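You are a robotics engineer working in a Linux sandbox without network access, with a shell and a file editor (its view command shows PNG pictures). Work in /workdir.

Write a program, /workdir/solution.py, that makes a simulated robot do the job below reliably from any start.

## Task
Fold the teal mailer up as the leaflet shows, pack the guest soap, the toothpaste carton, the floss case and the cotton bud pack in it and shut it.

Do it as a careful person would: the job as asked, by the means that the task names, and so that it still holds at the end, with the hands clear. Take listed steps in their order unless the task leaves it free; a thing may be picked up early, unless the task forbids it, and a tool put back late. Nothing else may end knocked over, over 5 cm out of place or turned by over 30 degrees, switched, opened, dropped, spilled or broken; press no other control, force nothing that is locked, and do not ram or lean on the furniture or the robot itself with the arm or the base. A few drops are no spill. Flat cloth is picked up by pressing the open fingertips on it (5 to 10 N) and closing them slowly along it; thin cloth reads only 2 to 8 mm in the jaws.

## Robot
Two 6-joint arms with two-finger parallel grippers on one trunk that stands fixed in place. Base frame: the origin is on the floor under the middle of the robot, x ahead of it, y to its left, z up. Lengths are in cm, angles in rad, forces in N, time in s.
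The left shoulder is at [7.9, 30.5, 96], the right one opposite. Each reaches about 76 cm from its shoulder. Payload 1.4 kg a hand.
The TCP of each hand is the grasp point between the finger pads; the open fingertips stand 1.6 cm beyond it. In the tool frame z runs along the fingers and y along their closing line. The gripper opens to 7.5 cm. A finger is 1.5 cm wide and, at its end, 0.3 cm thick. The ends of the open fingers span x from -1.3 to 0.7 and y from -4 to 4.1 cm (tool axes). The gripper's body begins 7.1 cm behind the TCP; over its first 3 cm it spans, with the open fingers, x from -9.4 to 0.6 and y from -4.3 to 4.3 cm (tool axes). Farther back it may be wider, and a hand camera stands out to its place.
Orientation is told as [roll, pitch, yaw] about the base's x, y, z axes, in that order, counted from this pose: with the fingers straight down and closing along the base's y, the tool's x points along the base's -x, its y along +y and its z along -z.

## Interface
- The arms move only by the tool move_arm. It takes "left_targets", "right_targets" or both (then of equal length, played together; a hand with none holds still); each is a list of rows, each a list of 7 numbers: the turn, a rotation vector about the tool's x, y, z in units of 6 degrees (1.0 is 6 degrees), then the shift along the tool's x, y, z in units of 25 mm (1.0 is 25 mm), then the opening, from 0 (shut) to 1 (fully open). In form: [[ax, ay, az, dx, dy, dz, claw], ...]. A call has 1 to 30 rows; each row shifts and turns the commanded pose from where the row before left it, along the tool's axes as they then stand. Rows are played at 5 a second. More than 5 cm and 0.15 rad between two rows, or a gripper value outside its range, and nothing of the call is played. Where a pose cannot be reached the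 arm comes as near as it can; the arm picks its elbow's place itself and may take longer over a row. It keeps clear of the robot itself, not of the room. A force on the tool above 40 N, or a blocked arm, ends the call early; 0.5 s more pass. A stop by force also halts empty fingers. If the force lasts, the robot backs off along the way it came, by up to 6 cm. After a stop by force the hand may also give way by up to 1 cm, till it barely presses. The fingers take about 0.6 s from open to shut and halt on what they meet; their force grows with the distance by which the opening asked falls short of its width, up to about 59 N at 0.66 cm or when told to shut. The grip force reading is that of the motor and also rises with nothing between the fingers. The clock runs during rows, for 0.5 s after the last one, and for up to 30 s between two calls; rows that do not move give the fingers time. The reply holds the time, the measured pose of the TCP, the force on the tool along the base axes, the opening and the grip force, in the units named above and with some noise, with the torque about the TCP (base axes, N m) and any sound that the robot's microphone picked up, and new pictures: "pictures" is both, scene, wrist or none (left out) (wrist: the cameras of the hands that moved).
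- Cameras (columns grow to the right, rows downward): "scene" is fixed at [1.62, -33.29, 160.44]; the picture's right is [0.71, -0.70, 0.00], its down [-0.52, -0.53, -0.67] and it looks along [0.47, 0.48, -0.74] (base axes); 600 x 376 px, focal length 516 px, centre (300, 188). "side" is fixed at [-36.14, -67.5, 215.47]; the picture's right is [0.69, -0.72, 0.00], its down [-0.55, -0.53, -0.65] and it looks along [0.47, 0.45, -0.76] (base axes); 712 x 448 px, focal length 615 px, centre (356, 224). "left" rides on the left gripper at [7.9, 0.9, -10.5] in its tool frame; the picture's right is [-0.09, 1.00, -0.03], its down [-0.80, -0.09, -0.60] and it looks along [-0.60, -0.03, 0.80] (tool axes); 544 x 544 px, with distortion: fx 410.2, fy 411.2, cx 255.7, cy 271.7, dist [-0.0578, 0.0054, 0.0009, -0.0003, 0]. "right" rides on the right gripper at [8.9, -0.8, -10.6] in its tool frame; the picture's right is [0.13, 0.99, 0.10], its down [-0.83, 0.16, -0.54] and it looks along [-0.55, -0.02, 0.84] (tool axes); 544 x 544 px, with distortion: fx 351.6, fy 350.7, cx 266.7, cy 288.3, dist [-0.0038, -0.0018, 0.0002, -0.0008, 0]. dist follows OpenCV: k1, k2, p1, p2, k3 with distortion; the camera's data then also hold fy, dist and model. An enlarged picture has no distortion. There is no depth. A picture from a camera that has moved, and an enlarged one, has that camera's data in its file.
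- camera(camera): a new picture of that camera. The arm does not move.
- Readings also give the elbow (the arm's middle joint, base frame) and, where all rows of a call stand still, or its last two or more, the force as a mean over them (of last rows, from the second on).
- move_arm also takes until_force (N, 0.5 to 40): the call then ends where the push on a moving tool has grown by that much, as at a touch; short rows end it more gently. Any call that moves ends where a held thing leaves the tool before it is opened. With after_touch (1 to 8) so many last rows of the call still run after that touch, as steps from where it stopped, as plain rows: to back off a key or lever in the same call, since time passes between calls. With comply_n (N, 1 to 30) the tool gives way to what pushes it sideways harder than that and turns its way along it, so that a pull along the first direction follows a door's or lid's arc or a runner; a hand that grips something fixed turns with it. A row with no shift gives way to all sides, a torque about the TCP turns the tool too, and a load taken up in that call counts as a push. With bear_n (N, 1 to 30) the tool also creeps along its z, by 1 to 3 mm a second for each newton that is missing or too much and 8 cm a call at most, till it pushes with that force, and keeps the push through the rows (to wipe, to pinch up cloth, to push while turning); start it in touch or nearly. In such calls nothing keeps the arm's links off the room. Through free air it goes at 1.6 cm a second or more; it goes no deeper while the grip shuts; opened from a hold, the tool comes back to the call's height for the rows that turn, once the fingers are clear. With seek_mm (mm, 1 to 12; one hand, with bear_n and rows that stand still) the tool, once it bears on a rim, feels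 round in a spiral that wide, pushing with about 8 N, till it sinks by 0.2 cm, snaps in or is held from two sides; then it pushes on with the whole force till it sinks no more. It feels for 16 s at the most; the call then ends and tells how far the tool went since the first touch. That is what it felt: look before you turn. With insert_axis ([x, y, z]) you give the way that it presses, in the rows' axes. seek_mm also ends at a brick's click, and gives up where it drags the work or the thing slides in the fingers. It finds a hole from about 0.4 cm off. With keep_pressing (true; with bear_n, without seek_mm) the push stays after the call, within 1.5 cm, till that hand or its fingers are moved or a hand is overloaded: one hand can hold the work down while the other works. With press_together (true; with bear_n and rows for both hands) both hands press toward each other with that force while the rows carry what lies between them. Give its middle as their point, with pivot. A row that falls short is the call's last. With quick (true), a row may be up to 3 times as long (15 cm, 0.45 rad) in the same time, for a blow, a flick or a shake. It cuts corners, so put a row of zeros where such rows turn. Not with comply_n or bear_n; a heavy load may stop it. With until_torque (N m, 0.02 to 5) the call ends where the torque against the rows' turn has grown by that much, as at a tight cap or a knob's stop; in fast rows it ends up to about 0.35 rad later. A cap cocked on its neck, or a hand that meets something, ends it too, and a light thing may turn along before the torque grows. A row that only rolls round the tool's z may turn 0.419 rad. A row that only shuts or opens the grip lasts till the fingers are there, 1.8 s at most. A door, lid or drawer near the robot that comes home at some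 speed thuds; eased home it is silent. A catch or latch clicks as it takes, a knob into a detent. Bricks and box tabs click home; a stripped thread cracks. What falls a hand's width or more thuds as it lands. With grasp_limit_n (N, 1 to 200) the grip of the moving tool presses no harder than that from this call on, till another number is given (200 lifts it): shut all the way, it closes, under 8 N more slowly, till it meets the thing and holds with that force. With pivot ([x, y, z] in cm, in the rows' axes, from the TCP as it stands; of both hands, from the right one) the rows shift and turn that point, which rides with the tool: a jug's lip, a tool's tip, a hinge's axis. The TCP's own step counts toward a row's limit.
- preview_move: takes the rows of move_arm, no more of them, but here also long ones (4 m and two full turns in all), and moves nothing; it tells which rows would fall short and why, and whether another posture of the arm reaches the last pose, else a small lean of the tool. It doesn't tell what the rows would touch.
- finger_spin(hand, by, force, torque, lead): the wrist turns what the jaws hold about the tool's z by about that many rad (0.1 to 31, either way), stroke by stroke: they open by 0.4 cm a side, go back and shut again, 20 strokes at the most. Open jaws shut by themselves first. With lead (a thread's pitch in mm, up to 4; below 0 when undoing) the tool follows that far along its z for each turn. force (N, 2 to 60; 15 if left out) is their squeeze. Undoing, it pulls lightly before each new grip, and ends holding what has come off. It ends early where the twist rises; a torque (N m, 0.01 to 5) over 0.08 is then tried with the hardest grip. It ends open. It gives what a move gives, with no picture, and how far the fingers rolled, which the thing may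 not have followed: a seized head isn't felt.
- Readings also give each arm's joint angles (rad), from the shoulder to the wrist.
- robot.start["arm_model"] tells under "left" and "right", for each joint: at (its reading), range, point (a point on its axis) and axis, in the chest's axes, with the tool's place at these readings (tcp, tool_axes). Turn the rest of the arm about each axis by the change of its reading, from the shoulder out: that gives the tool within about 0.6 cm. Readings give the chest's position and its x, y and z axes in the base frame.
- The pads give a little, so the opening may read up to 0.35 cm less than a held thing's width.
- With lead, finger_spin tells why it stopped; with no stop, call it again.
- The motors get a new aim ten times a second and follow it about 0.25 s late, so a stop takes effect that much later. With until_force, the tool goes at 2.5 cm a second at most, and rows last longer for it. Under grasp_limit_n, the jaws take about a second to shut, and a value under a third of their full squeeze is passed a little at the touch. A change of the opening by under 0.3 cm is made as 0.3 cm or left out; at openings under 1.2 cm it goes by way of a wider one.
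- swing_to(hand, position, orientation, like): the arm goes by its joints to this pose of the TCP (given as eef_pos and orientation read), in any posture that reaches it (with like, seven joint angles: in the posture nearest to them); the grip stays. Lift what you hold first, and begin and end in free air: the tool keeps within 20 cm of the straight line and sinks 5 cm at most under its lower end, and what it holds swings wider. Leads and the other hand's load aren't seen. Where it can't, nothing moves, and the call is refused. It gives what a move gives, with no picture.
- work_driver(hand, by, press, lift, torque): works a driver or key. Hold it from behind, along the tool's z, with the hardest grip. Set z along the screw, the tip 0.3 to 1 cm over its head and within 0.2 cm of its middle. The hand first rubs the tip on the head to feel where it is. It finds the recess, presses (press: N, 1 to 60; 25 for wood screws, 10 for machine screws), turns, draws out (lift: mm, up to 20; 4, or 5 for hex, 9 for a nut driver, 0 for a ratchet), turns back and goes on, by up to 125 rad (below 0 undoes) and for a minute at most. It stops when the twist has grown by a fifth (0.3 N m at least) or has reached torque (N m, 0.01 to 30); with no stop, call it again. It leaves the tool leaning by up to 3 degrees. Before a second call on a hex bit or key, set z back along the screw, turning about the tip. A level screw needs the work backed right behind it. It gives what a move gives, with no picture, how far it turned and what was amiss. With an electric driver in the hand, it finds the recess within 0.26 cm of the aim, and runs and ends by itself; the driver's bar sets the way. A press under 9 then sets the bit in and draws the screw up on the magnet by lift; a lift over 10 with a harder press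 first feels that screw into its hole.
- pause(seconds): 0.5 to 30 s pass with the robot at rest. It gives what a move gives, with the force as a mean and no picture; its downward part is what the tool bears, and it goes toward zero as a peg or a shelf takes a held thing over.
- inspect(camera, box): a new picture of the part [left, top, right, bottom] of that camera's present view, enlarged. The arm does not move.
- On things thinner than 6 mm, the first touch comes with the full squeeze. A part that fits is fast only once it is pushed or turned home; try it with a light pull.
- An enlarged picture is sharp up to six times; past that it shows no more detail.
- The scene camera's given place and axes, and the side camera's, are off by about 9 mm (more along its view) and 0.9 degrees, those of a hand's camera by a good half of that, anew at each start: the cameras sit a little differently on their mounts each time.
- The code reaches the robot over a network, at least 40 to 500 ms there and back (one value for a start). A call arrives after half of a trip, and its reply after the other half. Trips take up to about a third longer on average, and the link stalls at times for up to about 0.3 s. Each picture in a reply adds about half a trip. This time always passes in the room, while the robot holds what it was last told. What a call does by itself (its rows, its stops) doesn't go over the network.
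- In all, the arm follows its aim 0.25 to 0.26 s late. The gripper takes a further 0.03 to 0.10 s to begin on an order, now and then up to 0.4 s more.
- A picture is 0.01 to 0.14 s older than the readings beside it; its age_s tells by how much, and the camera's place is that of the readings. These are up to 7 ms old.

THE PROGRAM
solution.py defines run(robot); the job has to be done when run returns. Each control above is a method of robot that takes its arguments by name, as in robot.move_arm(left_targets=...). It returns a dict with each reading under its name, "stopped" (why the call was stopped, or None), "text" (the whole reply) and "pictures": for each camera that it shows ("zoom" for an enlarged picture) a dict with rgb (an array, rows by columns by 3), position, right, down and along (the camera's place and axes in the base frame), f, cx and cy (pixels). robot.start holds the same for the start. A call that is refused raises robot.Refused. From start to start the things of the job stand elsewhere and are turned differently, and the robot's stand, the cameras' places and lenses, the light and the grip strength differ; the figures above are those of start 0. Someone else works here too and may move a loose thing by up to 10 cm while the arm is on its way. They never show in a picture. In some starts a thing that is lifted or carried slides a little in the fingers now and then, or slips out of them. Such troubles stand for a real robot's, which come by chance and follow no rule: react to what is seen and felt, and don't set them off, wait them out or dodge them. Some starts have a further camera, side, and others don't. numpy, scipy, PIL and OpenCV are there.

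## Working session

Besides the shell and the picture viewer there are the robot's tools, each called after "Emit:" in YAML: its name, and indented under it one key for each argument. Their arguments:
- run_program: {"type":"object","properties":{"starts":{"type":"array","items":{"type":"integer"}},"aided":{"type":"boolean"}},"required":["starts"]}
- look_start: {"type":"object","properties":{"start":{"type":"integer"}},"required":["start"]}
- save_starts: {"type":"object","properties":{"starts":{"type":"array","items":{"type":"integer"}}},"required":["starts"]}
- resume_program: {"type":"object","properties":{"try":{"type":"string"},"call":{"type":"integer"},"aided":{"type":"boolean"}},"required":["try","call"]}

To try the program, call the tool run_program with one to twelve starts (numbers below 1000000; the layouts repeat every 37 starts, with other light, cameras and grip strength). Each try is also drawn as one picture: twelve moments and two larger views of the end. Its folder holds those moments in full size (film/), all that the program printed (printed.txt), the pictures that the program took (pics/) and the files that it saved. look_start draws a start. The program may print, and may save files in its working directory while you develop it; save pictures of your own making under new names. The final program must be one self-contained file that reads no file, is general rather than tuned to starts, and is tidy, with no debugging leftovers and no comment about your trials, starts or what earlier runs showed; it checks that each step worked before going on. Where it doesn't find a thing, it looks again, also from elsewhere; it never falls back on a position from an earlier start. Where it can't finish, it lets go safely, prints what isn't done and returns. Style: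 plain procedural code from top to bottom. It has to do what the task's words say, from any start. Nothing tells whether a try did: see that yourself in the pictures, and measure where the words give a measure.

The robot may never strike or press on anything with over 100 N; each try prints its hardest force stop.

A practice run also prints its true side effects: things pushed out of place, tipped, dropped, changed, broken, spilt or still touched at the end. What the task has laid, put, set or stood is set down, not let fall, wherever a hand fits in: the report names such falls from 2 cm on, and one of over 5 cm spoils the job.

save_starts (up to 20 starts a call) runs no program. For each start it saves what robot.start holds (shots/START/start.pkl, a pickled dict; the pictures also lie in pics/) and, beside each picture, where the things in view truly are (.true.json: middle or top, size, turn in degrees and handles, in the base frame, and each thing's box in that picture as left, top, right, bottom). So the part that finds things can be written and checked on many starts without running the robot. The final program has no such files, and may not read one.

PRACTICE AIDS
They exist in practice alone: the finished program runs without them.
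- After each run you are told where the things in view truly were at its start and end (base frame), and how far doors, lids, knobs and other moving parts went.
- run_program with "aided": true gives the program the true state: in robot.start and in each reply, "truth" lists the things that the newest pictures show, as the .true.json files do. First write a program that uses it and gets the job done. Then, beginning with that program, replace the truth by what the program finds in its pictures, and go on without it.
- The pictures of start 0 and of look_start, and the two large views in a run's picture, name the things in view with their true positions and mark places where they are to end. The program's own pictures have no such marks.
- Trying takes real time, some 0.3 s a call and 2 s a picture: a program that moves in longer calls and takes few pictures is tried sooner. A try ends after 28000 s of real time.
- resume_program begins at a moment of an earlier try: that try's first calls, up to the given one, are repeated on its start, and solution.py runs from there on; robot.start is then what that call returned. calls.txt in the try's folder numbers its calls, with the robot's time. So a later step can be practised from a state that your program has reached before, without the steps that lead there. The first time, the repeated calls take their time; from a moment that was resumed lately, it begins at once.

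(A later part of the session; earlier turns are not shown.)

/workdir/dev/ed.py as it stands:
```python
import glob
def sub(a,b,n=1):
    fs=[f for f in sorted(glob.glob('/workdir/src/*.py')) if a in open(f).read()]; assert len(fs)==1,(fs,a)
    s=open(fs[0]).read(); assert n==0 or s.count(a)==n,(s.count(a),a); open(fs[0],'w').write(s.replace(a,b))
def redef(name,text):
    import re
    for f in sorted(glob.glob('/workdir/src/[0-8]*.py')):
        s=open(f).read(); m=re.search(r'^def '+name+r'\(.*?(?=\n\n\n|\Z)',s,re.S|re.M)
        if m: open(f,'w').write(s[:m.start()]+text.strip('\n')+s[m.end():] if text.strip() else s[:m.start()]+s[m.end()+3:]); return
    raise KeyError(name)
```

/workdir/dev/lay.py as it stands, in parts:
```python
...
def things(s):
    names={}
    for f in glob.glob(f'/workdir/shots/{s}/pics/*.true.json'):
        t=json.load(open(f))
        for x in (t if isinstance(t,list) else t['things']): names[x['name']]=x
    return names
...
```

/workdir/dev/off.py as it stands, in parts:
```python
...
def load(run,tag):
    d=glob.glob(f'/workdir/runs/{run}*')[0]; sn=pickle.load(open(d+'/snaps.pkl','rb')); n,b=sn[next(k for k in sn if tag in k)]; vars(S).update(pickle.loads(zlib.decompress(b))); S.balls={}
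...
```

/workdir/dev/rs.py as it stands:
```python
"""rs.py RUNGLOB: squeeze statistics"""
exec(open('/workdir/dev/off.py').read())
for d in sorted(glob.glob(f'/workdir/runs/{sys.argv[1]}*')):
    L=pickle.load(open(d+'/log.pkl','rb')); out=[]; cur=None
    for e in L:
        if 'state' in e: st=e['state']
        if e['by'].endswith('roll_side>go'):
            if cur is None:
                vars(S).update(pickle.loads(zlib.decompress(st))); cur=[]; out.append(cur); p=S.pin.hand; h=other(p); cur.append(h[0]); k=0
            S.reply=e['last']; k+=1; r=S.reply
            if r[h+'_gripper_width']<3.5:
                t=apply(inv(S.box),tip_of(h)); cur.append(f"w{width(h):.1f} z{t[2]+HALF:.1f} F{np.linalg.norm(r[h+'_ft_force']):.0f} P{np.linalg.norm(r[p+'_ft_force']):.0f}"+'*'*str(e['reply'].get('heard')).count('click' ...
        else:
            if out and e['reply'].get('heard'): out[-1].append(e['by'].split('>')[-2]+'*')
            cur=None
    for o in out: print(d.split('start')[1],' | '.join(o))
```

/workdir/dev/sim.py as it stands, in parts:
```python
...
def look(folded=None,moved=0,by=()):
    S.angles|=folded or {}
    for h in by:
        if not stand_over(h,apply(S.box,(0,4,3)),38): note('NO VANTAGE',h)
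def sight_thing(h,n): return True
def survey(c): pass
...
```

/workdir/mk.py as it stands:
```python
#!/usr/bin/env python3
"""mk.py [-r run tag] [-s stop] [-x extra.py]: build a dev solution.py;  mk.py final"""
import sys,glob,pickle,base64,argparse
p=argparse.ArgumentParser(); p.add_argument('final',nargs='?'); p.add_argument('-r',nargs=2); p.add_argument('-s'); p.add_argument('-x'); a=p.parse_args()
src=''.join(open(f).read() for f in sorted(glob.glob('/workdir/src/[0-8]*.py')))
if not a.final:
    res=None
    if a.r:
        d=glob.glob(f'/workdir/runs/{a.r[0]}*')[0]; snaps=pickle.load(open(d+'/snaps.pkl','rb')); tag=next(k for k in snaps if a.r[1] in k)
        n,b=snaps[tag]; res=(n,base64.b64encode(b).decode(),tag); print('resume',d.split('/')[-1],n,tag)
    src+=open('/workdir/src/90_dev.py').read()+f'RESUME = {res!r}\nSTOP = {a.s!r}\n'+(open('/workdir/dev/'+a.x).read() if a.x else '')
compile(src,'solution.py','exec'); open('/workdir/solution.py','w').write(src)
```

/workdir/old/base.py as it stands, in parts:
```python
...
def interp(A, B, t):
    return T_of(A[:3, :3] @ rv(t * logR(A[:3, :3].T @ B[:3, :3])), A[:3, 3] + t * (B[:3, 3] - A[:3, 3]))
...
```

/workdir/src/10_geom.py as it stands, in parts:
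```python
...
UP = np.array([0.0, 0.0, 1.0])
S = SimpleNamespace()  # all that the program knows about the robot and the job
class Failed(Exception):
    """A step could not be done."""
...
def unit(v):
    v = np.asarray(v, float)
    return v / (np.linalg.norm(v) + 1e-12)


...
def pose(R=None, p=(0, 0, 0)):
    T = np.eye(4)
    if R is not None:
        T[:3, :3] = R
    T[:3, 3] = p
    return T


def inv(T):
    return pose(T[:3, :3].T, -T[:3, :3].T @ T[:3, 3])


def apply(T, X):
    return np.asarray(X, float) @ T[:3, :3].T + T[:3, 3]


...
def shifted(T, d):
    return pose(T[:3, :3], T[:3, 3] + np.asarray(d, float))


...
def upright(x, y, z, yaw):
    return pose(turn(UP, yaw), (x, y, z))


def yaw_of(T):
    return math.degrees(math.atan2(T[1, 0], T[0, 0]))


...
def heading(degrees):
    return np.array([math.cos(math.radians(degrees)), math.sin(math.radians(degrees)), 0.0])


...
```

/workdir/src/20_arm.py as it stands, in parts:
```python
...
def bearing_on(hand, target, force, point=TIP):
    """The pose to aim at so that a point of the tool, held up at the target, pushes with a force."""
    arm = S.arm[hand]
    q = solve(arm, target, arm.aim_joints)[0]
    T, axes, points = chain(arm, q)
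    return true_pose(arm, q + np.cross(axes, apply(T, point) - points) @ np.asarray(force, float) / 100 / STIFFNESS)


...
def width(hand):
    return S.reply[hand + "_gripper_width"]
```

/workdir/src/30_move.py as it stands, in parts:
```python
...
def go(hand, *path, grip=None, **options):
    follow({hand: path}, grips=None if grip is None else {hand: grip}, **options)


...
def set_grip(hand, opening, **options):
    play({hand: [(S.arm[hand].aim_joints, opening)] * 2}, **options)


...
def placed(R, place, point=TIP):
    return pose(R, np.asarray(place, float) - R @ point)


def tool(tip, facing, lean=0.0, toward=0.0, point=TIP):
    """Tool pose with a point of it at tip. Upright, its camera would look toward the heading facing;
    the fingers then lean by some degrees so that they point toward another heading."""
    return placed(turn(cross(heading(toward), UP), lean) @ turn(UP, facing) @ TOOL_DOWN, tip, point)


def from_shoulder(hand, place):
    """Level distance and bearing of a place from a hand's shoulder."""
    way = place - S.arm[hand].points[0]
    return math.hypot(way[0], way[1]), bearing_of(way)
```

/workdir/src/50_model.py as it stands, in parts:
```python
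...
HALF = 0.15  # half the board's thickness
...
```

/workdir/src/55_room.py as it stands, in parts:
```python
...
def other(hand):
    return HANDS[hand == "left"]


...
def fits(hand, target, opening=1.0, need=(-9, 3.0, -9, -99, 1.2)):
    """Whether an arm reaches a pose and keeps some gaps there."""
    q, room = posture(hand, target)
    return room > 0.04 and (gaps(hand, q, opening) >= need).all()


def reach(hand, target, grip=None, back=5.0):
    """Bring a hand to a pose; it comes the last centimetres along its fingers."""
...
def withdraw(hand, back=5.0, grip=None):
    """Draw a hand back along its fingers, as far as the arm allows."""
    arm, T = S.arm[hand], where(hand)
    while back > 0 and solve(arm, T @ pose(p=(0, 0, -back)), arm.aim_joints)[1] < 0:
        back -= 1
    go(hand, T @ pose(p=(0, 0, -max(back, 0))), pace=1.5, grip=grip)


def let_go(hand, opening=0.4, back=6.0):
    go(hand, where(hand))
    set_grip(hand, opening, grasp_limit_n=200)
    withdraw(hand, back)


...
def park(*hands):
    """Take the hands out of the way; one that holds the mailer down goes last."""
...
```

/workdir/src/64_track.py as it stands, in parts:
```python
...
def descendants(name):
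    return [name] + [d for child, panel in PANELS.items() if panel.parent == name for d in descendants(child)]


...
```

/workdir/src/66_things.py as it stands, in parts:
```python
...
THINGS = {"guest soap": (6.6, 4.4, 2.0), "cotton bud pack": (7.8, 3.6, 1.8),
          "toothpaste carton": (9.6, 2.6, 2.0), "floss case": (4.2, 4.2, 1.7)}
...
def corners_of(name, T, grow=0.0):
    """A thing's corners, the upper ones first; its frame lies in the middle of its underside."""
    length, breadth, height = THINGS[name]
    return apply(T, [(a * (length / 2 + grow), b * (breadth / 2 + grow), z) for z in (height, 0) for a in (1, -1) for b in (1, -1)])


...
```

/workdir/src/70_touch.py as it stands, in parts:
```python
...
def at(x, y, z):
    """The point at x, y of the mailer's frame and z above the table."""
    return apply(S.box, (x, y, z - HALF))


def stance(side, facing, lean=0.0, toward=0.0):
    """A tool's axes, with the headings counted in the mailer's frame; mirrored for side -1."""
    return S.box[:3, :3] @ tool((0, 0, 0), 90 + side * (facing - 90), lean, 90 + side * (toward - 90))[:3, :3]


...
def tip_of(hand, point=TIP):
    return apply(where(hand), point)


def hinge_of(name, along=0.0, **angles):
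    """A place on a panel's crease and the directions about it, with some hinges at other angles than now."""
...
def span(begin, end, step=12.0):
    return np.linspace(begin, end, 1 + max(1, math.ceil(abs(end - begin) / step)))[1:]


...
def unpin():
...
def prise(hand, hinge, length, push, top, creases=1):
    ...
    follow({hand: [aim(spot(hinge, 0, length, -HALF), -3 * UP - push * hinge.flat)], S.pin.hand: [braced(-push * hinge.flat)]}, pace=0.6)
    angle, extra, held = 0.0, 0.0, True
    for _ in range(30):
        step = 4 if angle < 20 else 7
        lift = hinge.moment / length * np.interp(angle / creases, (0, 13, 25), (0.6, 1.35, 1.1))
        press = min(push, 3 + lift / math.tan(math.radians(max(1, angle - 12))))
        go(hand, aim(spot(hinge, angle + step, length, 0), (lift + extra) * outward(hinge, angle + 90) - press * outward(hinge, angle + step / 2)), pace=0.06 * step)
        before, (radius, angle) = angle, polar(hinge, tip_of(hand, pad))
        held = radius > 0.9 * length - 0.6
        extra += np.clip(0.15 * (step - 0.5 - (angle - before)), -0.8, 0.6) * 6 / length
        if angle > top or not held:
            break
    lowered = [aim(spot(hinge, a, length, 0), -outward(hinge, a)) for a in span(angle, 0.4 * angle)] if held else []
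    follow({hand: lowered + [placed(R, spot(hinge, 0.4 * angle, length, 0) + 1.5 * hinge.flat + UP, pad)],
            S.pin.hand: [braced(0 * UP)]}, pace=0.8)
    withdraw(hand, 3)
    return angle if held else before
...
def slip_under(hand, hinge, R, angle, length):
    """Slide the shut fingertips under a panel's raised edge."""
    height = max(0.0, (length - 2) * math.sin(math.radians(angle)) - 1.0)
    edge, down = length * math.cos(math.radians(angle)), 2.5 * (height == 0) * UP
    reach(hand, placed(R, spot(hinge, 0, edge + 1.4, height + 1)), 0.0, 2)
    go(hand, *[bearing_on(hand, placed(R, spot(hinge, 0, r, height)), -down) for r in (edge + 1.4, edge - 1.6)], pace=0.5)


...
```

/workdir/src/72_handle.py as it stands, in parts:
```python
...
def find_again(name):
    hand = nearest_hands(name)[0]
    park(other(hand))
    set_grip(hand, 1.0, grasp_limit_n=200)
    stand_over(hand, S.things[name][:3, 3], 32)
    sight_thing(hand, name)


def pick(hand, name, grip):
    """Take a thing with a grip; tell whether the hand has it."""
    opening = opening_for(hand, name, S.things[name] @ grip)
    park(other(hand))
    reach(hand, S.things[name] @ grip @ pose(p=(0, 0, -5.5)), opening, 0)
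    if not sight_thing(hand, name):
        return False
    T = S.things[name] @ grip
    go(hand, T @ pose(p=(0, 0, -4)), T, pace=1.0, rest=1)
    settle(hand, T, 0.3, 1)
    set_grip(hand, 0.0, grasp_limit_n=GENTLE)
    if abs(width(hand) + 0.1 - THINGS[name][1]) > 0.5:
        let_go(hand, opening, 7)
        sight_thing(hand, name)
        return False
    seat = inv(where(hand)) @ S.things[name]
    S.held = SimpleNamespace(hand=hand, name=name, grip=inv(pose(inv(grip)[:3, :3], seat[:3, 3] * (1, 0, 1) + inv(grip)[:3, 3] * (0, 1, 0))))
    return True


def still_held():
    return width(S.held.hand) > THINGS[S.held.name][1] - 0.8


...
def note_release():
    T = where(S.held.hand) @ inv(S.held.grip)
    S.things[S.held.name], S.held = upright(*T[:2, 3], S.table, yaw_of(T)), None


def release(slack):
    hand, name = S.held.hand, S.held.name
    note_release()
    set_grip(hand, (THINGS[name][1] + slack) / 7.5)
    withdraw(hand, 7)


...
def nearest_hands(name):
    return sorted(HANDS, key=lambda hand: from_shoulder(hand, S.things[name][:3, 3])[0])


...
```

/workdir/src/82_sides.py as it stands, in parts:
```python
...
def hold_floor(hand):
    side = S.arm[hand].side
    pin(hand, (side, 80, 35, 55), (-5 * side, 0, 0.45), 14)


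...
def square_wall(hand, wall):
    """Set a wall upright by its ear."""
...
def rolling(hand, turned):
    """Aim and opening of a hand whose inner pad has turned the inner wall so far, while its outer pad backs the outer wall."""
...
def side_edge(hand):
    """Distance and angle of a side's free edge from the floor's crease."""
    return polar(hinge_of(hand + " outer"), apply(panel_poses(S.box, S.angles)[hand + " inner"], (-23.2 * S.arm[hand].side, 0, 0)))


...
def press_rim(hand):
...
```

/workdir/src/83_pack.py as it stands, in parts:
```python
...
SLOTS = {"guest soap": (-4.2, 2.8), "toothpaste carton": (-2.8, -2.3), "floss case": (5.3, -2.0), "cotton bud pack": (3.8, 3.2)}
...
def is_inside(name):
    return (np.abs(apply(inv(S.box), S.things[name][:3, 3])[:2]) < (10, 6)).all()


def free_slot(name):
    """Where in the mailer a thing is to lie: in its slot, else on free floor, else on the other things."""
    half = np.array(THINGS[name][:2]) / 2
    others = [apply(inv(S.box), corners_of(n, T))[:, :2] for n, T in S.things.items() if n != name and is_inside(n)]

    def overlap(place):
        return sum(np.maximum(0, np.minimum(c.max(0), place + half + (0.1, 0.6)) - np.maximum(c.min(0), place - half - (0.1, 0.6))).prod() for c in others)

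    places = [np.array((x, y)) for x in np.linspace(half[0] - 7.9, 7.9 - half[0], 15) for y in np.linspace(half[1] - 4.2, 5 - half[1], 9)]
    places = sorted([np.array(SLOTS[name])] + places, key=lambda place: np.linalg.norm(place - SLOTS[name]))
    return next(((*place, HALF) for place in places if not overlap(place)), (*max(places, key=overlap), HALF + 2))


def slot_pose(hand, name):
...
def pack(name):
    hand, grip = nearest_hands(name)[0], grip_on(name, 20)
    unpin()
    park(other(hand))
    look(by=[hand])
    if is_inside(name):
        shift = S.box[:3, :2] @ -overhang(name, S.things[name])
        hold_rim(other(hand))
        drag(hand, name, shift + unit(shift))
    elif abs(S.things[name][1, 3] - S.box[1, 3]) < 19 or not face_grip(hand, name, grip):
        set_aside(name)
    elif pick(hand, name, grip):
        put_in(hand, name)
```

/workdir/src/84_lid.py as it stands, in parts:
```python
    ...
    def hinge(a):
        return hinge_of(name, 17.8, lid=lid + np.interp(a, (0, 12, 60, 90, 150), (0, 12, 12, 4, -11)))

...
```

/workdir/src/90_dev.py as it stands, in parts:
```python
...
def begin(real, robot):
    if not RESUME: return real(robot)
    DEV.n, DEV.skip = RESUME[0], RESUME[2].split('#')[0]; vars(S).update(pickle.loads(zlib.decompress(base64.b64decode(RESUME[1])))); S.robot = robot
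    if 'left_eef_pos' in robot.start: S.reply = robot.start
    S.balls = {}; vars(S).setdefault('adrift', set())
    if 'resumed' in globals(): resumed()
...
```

```bash
cd /workdir && cat > dev/pk.py <<'EOF'
"""pk.py GLOB: true and seen places of packed things in the mailer's frame"""
exec(open('/workdir/dev/cs.py').read().split("\nif __name")[0])
for d in sorted(glob.glob(f'/workdir/runs/{sys.argv[1]}')):
    L=pickle.load(open(d+'/log.pkl','rb')); sn=pickle.load(open(d+'/snaps.pkl','rb'))
    k=[k for k in sn if 'wing' in k]
    if not k: continue
    n=sn[k[0]][0]; tr={}
    for e in L:
        if e['n']<=n: tr|={x['name']:x for x in e['reply'].get('truth') or []}
    vars(S).update(pickle.loads(zlib.decompress(sn[k[0]][1]))); m=tr['teal mailer']; B=upright(*m['centre'],m['yaw']); out=[]
    for name in SLOTS:
        x=tr[name]; p=apply(inv(B),x['centre']); kk=[k for k in sn if 'pack the '+name in k][-1]; st=pickle.loads(zlib.decompress(sn[kk][1]))
        out.append(f"{name.split()[1]}{'L' if st['things'][name][1,3]>0 else 'R'} {np.round(p[:2]-SLOTS[name],1)}{'^' if p[2]>1.6 else ''} {math.remainder(x['yaw']-m['yaw'],90):.0f} e{np.round(apply(inv(S.box),S.things[name][:3,3])[:2]-p[:2],1)}")
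    print(d.split('start')[1],' | '.join(out))
EOF
python3 dev/pk.py '07[356]_*'
```

```text
7 soapL [-0.1 -0.4] 2 e[ 0.2 -0.3] | cartonL [-0.2  0.2] 0 e[0.3 0.1] | caseR [-0.5 -0.9] 1 e[0.3 1.3] | budR [-0.3  0.3] -2 e[-0.   0.4]Traceback (most recent call last):
  File "/workdir/dev/pk.py", line 4, in <module>
    L=pickle.load(open(d+'/log.pkl','rb')); sn=pickle.load(open(d+'/snaps.pkl','rb'))
                  ~~~~^^^^^^^^^^^^^^^^^^^
FileNotFoundError: [Errno 2] No such file or directory: '/workdir/runs/075_start12/log.pkl'
```

```bash
cd /workdir && python3 dev/pk.py '076_*'
```

```text
0 soapL [ 0.1 -0.1] 1 e[ 0.1 -0.8] | cartonL [-0.1  0.4] 4 e[ 0.  -0.4] | caseL [ 0.4 -0.7] 3 e[-0.2  0.8] | budR [-0.2 -0.1] -3 e[-0.1  0.4]
1 soapL [-0.3 -0.3] 1 e[ 0.3 -0.6] | cartonR [-0.2  0.2] -1 e[0.3 0.3] | caseR [-0.5 -0.1] 5 e[0.4 0.4] | budL [0.  0.3] 1 e[0.4 0.4]
11 soapR [0.3 0.1] -1 e[ 0.1 -0.1] | cartonL [-0.   0.4] 1 e[ 0.2 -0.1] | caseR [ 0.3 -0.2] 8 e[-0.7  0.4] | budL [-0.  -0.1] 2 e[0.5 0.4]
14 soapR [ 0.2 -0.3] 0 e[-0.3  0.1] | cartonL [-0.   0.3] 1 e[0.2 0.2] | caseR [-0.3  0.6] -1 e[-0.1  0. ] | budL [-7.4 -3.8]^ 0 e[0.8 1.3]
16 soapR [0.1 0.1] 3 e[-0.1 -0.1] | cartonL [0.2 0.7] 1 e[0.2 0.4] | caseL [0.8 0.7] 2 e[-0.2  0.2] | budR [-6.3 -3.4]^ 0 e[-1.1  1.5]
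4 soapL [0.1 0.1] 0 e[ 0.7 -0.5] | cartonL [-0.2  0.5] 3 e[0.7 0.2] | caseR [-0.4  0.9] 1 e[ 0.4 -0.6] | budL [-7.2 -2.9]^ 1 e[0.6 1.2]
```

```bash
cd /workdir && grep -A14 'lock the right side#1' runs/076_start10/log.txt | cut -c1-220; grep -B1 -A6 '!!' runs/076_start0/log.txt | cut -c1-220 | head -40; cat dev/trace.py | cut -c1-250; python3 dev/rs.py 076 | cut -c1-200
```

```text
== lock the right side#1: call 625 t=1413.9
  !! 634 stopped in row 1 (left hand): the force on the tool passed its limit at 40 N (the readings are from after the stop); the commanded pose is now the measured one []
  FAILED 634 Failed('a move was cut short: stopped in row 1 (left hand): the force on the tool passed its limit at 40 N (the readings are from after the stop); the commanded pose is now the measured one') ['roll_side:196
   look[644-645] scsi q0.30 at 40.6,1.9,-97 moved -1.5,-0.7,-7 err -0.1,0.1,1 lid=-18 flap=70 RfrontE=71 RbackE=72 Rinner=59
== lock the right side#2: call 645 t=1461.3
   look[650-653] scsiri q0.23 at 40.8,2.1,-98 moved -0.2,0.1,-1 err 0.1,0.1,0 RfrontE=70/89
  !! 661 stopped in row 6 (right hand): the force on the tool passed its limit at 43 N (the readings are from after the stop); the commanded pose is now the measured one []
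  FAILED 661 Failed('a move was cut short: stopped in row 6 (right hand): the force on the tool passed its limit at 43 N (the readings are from after the stop); the commanded pose is now the measured one') ['roll_side:19
   look[671-672] scsi q0.30 at 40.7,2.6,-97 moved -0.5,-0.1,1 err -0.1,0.3,0 lid=-17 flap=70 RfrontE=70 RbackE=72 Rinner=59
== lock the right side#3: call 672 t=1532.5
   look[677-680] siscri q0.23 at 40.9,2.8,-98 moved -0.2,0.2,-1 err 0.1,0.2,0 RfrontE=70/92
  !! 689 stopped in row 8 (right hand): the force on the tool passed its limit at 41 N (the readings are from after the stop); the commanded pose is now the measured one []
  FAILED 689 Failed('a move was cut short: stopped in row 8 (right hand): the force on the tool passed its limit at 41 N (the readings are from after the stop); the commanded pose is now the measured one') ['roll_side:19
   look[699-700] scsi q0.30 at 41.1,3.2,-97 moved -0.4,0.1,1 err -0.0,0.3,0 lid=-18 flap=70 RfrontE=73 RbackE=73 Rinner=59
== lock the right side#4: call 700 t=1603.4
== lock the right side#1: call 521 t=1124.0
  !! 529 stopped in row 1 (left hand): the force on the tool passed its limit at 40 N (the readings are from after the stop); the commanded pose is now the measured one []
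  FAILED 529 Failed('a move was cut short: stopped in row 1 (left hand): the force on the tool passed its limit at 40 N (the readings are from after the stop); the commanded pose is now the measured one') ['roll_side:196
   look[539-540] sisc q0.33 at 42.1,1.3,-88 moved -1.0,0.2,-1 err 0.1,0.0,0 lid=-20 flap=64 RfrontE=83 RbackE=104 Rinner=74
== lock the right side#2: call 540 t=1166.0
   look[545-546] scsi q0.26 at 42.0,1.4,-88 moved -0.2,-0.0,-0 err 0.1,0.0,1 Rinner=74/100
  ~~ 551 click, click
   look[558-560] risi q0.45 at 42.4,1.3,-88 moved 0.1,0.4,-0 err 0.4,-0.2,1 Router=96 Rrim=134 Rinner=49/98
exec(open('/workdir/dev/off.py').read())
d=sorted(glob.glob(f'/workdir/runs/{sys.argv[1]}*'))[-1]; L=pickle.load(open(d+'/log.pkl','rb'))
h=sys.argv[2]; a,b=int(sys.argv[3]),int(sys.argv[4])
sts=[e for e in L if 'state' in e]
for e in L:
    if not a<=e['n']<=b or e['name'] not in('move_arm','pause'): continue
    st=pickle.loads(zlib.decompress(([x for x in sts if x['n']>=e['n']] or sts[-1:])[0]['state'])); arm=st['arm'][h]; r=e['last']; B=st['box']
    q=solve_chain(arm,read_pose(r,h),np.array(r[h+'_joint angles'])[JOINTS])[0]
    T,A=true_pose(arm,q),true_pose(arm,e['aim'][h]); t=apply(T,TIP)
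    print(e['n'],e['by'].split('>',1)[-1][-30:],'tip',apply(inv(B),t)+[0,0,HALF],'lag',B[:3,:3].T@(t-apply(A,TIP)),'F',(B[:3,:3].T@r[h+'_ft_force']).round(),'w',r[h+'_gripper_width'])
0 l | w3.5 z2.1 F3 P15 | w2.7 z1.9 F8 P14 | w2.4 z1.9 F9 P15 | w0.9 z1.9 F6 P14 | w0.9 z1.9 F4 P15 | w0.9 z1.7 F9 P15**
0 r | w3.4 z2.1 F1 P17 | w2.7 z1.9 F8 P14 | w2.3 z1.9 F11 P15 | w1.0 z2.1 F2 P1!
0 r | w1.9 z1.3 F2 P15** | w0.9 z1.2 F3 P14 | w0.9 z1.3 F2 P15 | w0.9 z1.1 F7 P14
1 l | w2.7 z1.8 F5 P14 | w2.2 z1.8 F6 P15 | w0.9 z1.8 F7 P15 | w0.9 z1.7 F4 P14 | w0.9 z1.5 F9 P15**
1 r | w2.7 z1.6 F4 P15 | w2.0 z1.7 F4 P16 | w0.9 z1.6 F4 P18 | w0.9 z1.6 F3 P17 | w0.9 z1.3 F9 P16**
10 l | w2.5 z1.8 F4 P14 | w2.2 z1.8 F5 P14 | w0.9 z1.8 F8 P13 | w0.9 z1.8 F3 P13 | w0.9 z1.6 F8 P14 | press_rim*
10 r | w2.5 z2.4 F3 P15 | w2.4 z2.4 F8 P15 | w1.9 z2.4 F10 P15 | w0.8 z2.5 F3 P0!
10 r | w0.0 z6.2 F33 P16 | w0.0 z6.2 F32 P15 | w0.0 z6.8 F2 P1!
10 r | w2.0 z6.2 F34 P15 | w0.0 z6.2 F30 P15 | w0.0 z6.2 F31 P15 | w0.3 z6.8 F6 P1!
10 r | w1.4 z6.4 F34 P16 | w0.0 z6.4 F31 P16 | w0.0 z6.3 F32 P14 | w0.0 z6.9 F4 P0!
11 l | w3.4 z2.0 F2 P16 | w2.7 z1.7 F8 P16 | w2.0 z1.8 F5 P17 | w0.9 z1.8 F4 P19 | w0.9 z1.7 F3 P18 | w0.9 z1.5 F8 P17**
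11 r | w2.7 z1.8 F4 P15 | w2.3 z1.8 F11 P14 | w0.9 z1.8 F4 P16 | w0.9 z1.8 F3 P17 | w0.9 z1.6 F8 P15**
14 l | w3.5 z2.0 F1 P15 | w2.8 z1.8 F5 P13 | w2.2 z1.8 F8 P13 | w0.9 z1.8 F5 P12 | w0.9 z1.8 F4 P13 | w0.9 z1.6 F7 P13**
14 r | w3.5 z2.1 F3 P17 | w2.7 z1.9 F6 P15 | w2.4 z1.8 F9 P15 | w0.9 z1.9 F4 P18 | w0.9 z1.8 F3 P18 | w0.9 z1.6 F8 P17**
16 l | w2.7 z1.9 F7 P13 | w2.3 z1.9 F12 P14 | w0.9 z2.0 F5 P14 | w0.9 z1.9 F4 P14 | w0.9 z1.6 F9 P13**
16 r | w3.5 z2.2 F2 P15 | w2.7 z1.9 F7 P15 | w2.4 z1.9 F5 P16 | w0.9 z1.9 F5 P14 | w0.9 z1.9 F4 P16 | w0.9 z1.6 F8 P14**
4 l | w2.8 z1.8 F6 P17 | w2.2 z1.8 F8 P18 | w0.9 z1.8 F9 P18 | w0.9 z1.8 F4 P18 | w0.9 z1.6 F9 P17**
4 r | w2.6 z1.8 F7 P14 | w2.3 z1.8 F11 P15 | w0.9 z1.8 F6 P11 | w0.9 z1.8 F4 P13 | w0.9 z1.6 F9 P13**
8 l | w2.7 z1.6 F5 P16 | w1.8 z1.6 F6 P14 | w0.9 z1.6 F5 P16 | w0.9 z1.6 F3 P16 | w0.9 z1.3 F6 P15 | press_rim*
8 r | w2.7 z1.8 F4 P15 | w2.2 z1.8 F7 P15 | w0.9 z1.8 F5 P16 | w0.9 z1.7 F3 P14 | w0.9 z1.4 F10 P13**
```

```bash
cd /workdir && cat > /tmp/e.py <<'EOF'
exec(open('/workdir/dev/ed.py').read())
redef('roll_side','''
def roll_over(hand):
    """Raise a side wall and roll it over the ears, till the fingers stand on either side of it."""
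    side, hinge, (radius, angle) = -S.arm[hand].side, hinge_of(hand + " outer", -0.3), side_edge(hand)
    panels = descendants(hand + " outer")
    half_rolled = sum(S.angles[name] for name in panels) > 130
    aims, openings = zip(*[rolling(hand, a) for a in span(142 if half_rolled else 30, 240, 8)])
    if half_rolled:
        reach(hand, shifted(aims[0], 5 * hinge.flat - UP), openings[0], 3)
        go(hand, shifted(aims[0], -UP), pace=0.8)
    elif angle < 30:
        slip_under(hand, hinge, stance(side, 90, 48, 180), angle, radius)
    else:
        reach(hand, aims[0], 0.0, 2)
    S.angles |= dict.fromkeys(panels, 60.0)
    S.loose |= set(panels)
    go(hand, *aims, grip=openings, pace=0.8, rest=1)
    if tip_of(hand)[2] > S.table + 4:
        raise Failed("the fingers do not go down beside the wall")


def roll_side(hand):
    """Roll a side wall in and squeeze its tabs across the floor into their slots."""
    side = -S.arm[hand].side
    hold_floor(other(hand))
    for wall in ("back", "front") * 2:
        if not S.latched and not 84.5 < S.angles[wall] < 93 and S.angles[hand + " outer"] < 25:
            square_wall(hand, wall)
    S.clicks = 0
    roll_over(hand)
    R = stance(side, 90, 30, 90)
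    for squeeze in (12, 24, 36, 200, 200):
        go(hand, placed(R, at((10.48 - min(width(hand), 2.8) / 2) * side, 0.4, 1.2)), grip=0.0, rest=2, grasp_limit_n=squeeze)
        unpin()  # the wall shuts with a jerk
        if width(hand) < 1.1:
            break
    T = placed(R, at(10.05 * side, 0.4, 1.2))
    go(hand, T, grasp_limit_n=5, rest=1)
    go(hand, bearing_on(hand, T, -8 * UP), pace=0.7, rest=2)
    closed = 0.5 < width(hand) < 1.1
    let_go(hand, 0.4, 7)
    park(other(hand))
    rolled = dict.fromkeys(descendants(hand + " outer"), 90.0)
    look(rolled, moved=2, by=[hand])
    if closed and S.angles[hand + " outer"] > (70 if S.clicks else 82):
        S.angles |= rolled | dict.fromkeys(("front", "back", hand + " front ear", hand + " back ear"), 90.0)
        S.loose -= {*rolled, "front", "back", hand + " front ear", hand + " back ear"}
        S.latched.add(hand)
        press_rim(hand)
''')
sub('held = radius > 0.9 * length - 0.6','held = radius > 0.9 * length - 0.6 and angle < before + 25')
redef('free_slot','''
def free_slot(name):
    """Where in the mailer a thing is to lie: in its slot, else on free floor, else on the other things."""
    half = np.array(THINGS[name][:2]) / 2
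    others = [apply(inv(S.box), corners_of(n, T))[:, :2] for n, T in S.things.items() if n != name and is_inside(n)]

    def overlap(place):
        return sum(np.maximum(0, np.minimum(c.max(0), place + half) - np.maximum(c.min(0), place - half)).prod() for c in others)

    places = [np.array((x, y)) for x in np.linspace(half[0] - 7.9, 7.9 - half[0], 15) for y in np.linspace(half[1] - 4.2, 5 - half[1], 9)]
    best = min([np.array(SLOTS[name])] + places, key=lambda place: overlap(place) + 0.6 * np.linalg.norm(place - SLOTS[name]))
    return (*best, HALF) if overlap(best) < 6 else (*max(places, key=overlap), HALF + 2)
''')
redef('drag','''
def drag(hand, name, shift, hooked=False):
    """Slide a thing with the shut fingertips, pressed on it or hooked behind it; tell whether the hand could get there."""
    size, T, way = np.array(THINGS[name]), S.things[name], unit(shift)
    edge = (size / 2 / (np.abs(way @ T[:3, :3]) + 1e-6)).min()
    height, force = (0.6, way) if hooked else (size[2], 2 * way - 3.5 * UP)
    for behind in (edge + 2.4, edge + 1.4) if hooked else (edge - 0.8, 0, -0.6):
        place = T[:3, 3] - behind * way + height * UP
        radius, bearing = from_shoulder(hand, place)
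        for facing in (0, 90, -90):
            path = [tool(p, bearing + facing, np.interp(radius, (40, 68), (0, 50)), bearing) for p in (place, place + shift)]
            if all(fits(hand, P, 0.0, (0 if S.latched else -9, 3, -9, -99, 1.2)) for P in path + [shifted(path[0], 2.5 * UP)]):
                reach(hand, shifted(path[0], 2.5 * UP), 0.0, 3)
                go(hand, bearing_on(hand, path[0], force * UP), bearing_on(hand, path[1], force), pace=0.6, rest=1)
                go(hand, shifted(path[1], 2.5 * UP - hooked * way), pace=1)
                withdraw(hand, 5)
                unpin()
                S.things[name] = shifted(T, shift)
                find_again(name)
                return True
    return False


def draw_nearer(hand, name):
    """Slide a thing that cannot be gripped toward a hand's side of the table."""
    T = S.things[name]
    goal = unit((44, 33 * S.arm[hand].side, S.table) - T[:3, 3])
    square, lengthwise = (max((heading(yaw_of(T) + a) for a in angles), key=goal.dot) for angles in ((0, 90, 180, 270), (-30, 0, 30, 150, 180, 210)))
    park(other(hand))
    if not drag(hand, name, 8 * square, hooked=True) and not drag(hand, name, 7 * lengthwise):
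        raise Failed(f"the {name} is out of reach")
''')
sub('''    hand = nearest_hands(name)[0]
    park(other(hand))
    drag(hand, name, 7 * unit((44, 33 * S.arm[hand].side, S.table) - S.things[name][:3, 3]))
''','''    draw_nearer(nearest_hands(name)[0], name)
''')
sub('''        drag(hand, name, shift + unit(shift))
''','''        if not drag(hand, name, shift + unit(shift)):
            raise Failed(f"the {name} lies in the way of the lid")
''')
sub('''    if abs(width(hand) + 0.1 - THINGS[name][1]) > 0.5:
''','''    if min(abs(width(hand) + 0.1 - size) for size in THINGS[name][1:]) > 0.5:
''')
sub('S.held = SimpleNamespace(hand=hand, name=name, grip=inv(pose(inv(grip)[:3, :3], seat[:3, 3] * (1, 0, 1) + inv(grip)[:3, 3] * (0, 1, 0))))',
'''grip = inv(pose(inv(grip)[:3, :3], seat[:3, 3] * (1, 0, 1) + inv(grip)[:3, 3] * (0, 1, 0)))
    S.held = SimpleNamespace(hand=hand, name=name, grip=grip, width=width(hand))''')
sub('return width(S.held.hand) > THINGS[S.held.name][1] - 0.8','return width(S.held.hand) > S.held.width - 0.7')
sub('''    hand, name = S.held.hand, S.held.name
    note_release()
    set_grip(hand, (THINGS[name][1] + slack) / 7.5)
''','''    hand, opening = S.held.hand, (S.held.width + 0.1 + slack) / 7.5
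    note_release()
    set_grip(hand, opening)
''')
EOF
python3 /tmp/e.py; python3 - <<'EOF'
import pickle,glob
W={}
for d in sorted(glob.glob('/workdir/runs/076_*')):
    L=pickle.load(open(d+'/log.pkl','rb'))
    print(d[-7:],[e['last']['left_gripper_width'] if e['last']['left_gripper_force']>e['last']['right_gripper_force'] else e['last']['right_gripper_width'] for e in L if e['by'].endswith('pick>set_grip')])
EOF
sed -i 's/def sight_thing(h,n): return True/def sight_thing(h,n): return True\n_dr=drag\ndef drag(h,n,s,hooked=False):\n    r=_dr(h,n,s,hooked); note("drag",n,s,hooked,r); return r/' dev/sim.py; (python3 dev/sim.py 0 1 2 3 4 5 6 7 8 9 > /tmp/a.txt 2>&1 & python3 dev/sim.py 10 11 12 13 14 15 16 17 18 19 > /tmp/b.txt 2>&1; wait); cat /tmp/a.txt /tmp/b.txt | grep -v '^$' | grep -v 'is folded' | cut -c1-170
```

```text
_start0 [3.54, 2.56, 0.0, 0.0, 0.0, 3.54]
_start1 [4.37, 2.55, 4.19, 0.0, 2.55, 4.19, 4.21, 3.52]
start10 [3.53, 2.57, 4.39, 4.18]
start11 [4.17, 4.37, 0.0, 2.55, 4.17, 3.53]
start14 [4.19, 3.54, 2.53, 4.37, 0.0, 2.53, 4.16, 3.56]
start16 [3.53, 2.55, 4.39, 0.0, 4.39, 2.55, 4.18, 3.53]
_start3 [4.39, 2.54, 3.56]
_start4 [2.55, 3.55, 4.3, 0.0, 0.0, 4.17, 3.52]
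_start5 []
_start6 []
_start8 [4.37, 3.5, 0.0, 4.37, 2.55]
_start9 [3.52]
--- start 0 [40.7, 19.9, 73.9] -97.0
calls 537 pics 0 real 12 retries []
   pushes 3 12s
--- start 1 [41.0, 2.6, 73.8] 106.0
calls 542 pics 0 real 24 retries []
   pushes 3 12s
--- start 2 [44.3, 0.1, 73.8] -86.0
calls 552 pics 0 real 38 retries []
   pushes 3 14s
--- start 3 [39.7, -1.1, 73.2] -119.0
calls 551 pics 0 real 51 retries []
   pushes 3 13s
--- start 4 [42.2, 13.3, 75.0] -91.0
calls 556 pics 0 real 64 retries []
   pushes 3 14s
--- start 5 [47.9, 13.7, 73.8] -173.0
calls 538 pics 0 real 76 retries []
   pushes 2 11s
--- start 6 [44.5, 4.7, 73.3] -155.0
calls 545 pics 0 real 87 retries []
   pushes 2 11s
--- start 7 [53.6, 22.6, 74.5] 102.0
calls 535 pics 0 real 98 retries []
   pushes 3 11s
--- start 8 [49.4, 14.0, 74.4] 142.0
calls 526 pics 0 real 109 retries []
   pushes 2 11s
--- start 9 [53.1, 9.4, 73.9] 48.0
calls 546 pics 0 real 122 retries []
   pushes 3 12s
--- start 10 [46.2, 5.8, 75.0] -115.0
calls 555 pics 0 real 12 retries ['set the guest soap aside']
   pushes 2 12s
drag guest soap [-7.83 -1.66  0.  ] True True
--- start 11 [40.8, 15.2, 74.6] -96.0
calls 543 pics 0 real 26 retries []
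   pushes 4 14s
--- start 12 [43.4, -0.2, 73.6] -156.0
calls 546 pics 0 real 38 retries []
   pushes 2 12s
--- start 13 [38.6, -5.8, 73.5] -102.0
calls 544 pics 0 real 49 retries []
   pushes 3 12s
--- start 14 [45.2, -3.1, 74.3] -47.0
calls 544 pics 0 real 61 retries []
   pushes 2 12s
--- start 15 [43.2, 2.8, 73.5] -106.0
calls 547 pics 0 real 74 retries []
   pushes 4 13s
--- start 16 [40.8, 7.9, 73.8] -107.0
calls 545 pics 0 real 85 retries []
   pushes 3 12s
--- start 17 [40.9, 0.4, 75.1] -95.0
calls 559 pics 0 real 99 retries []
   pushes 4 14s
--- start 18 [43.5, 0.5, 74.0] 145.0
calls 537 pics 0 real 111 retries []
   pushes 2 11s
--- start 19 [38.4, 15.6, 73.4] -96.0
calls 546 pics 0 real 123 retries []
   pushes 3 12s
```

```bash
cd /workdir && sed -i "s/vars(S).setdefault('adrift', set())/vars(S).setdefault('table_tones', {})/" src/90_dev.py && ./mk.py && python3 -c "import ast;ast.parse(open('solution.py').read())"
```

```text
(no output)
```

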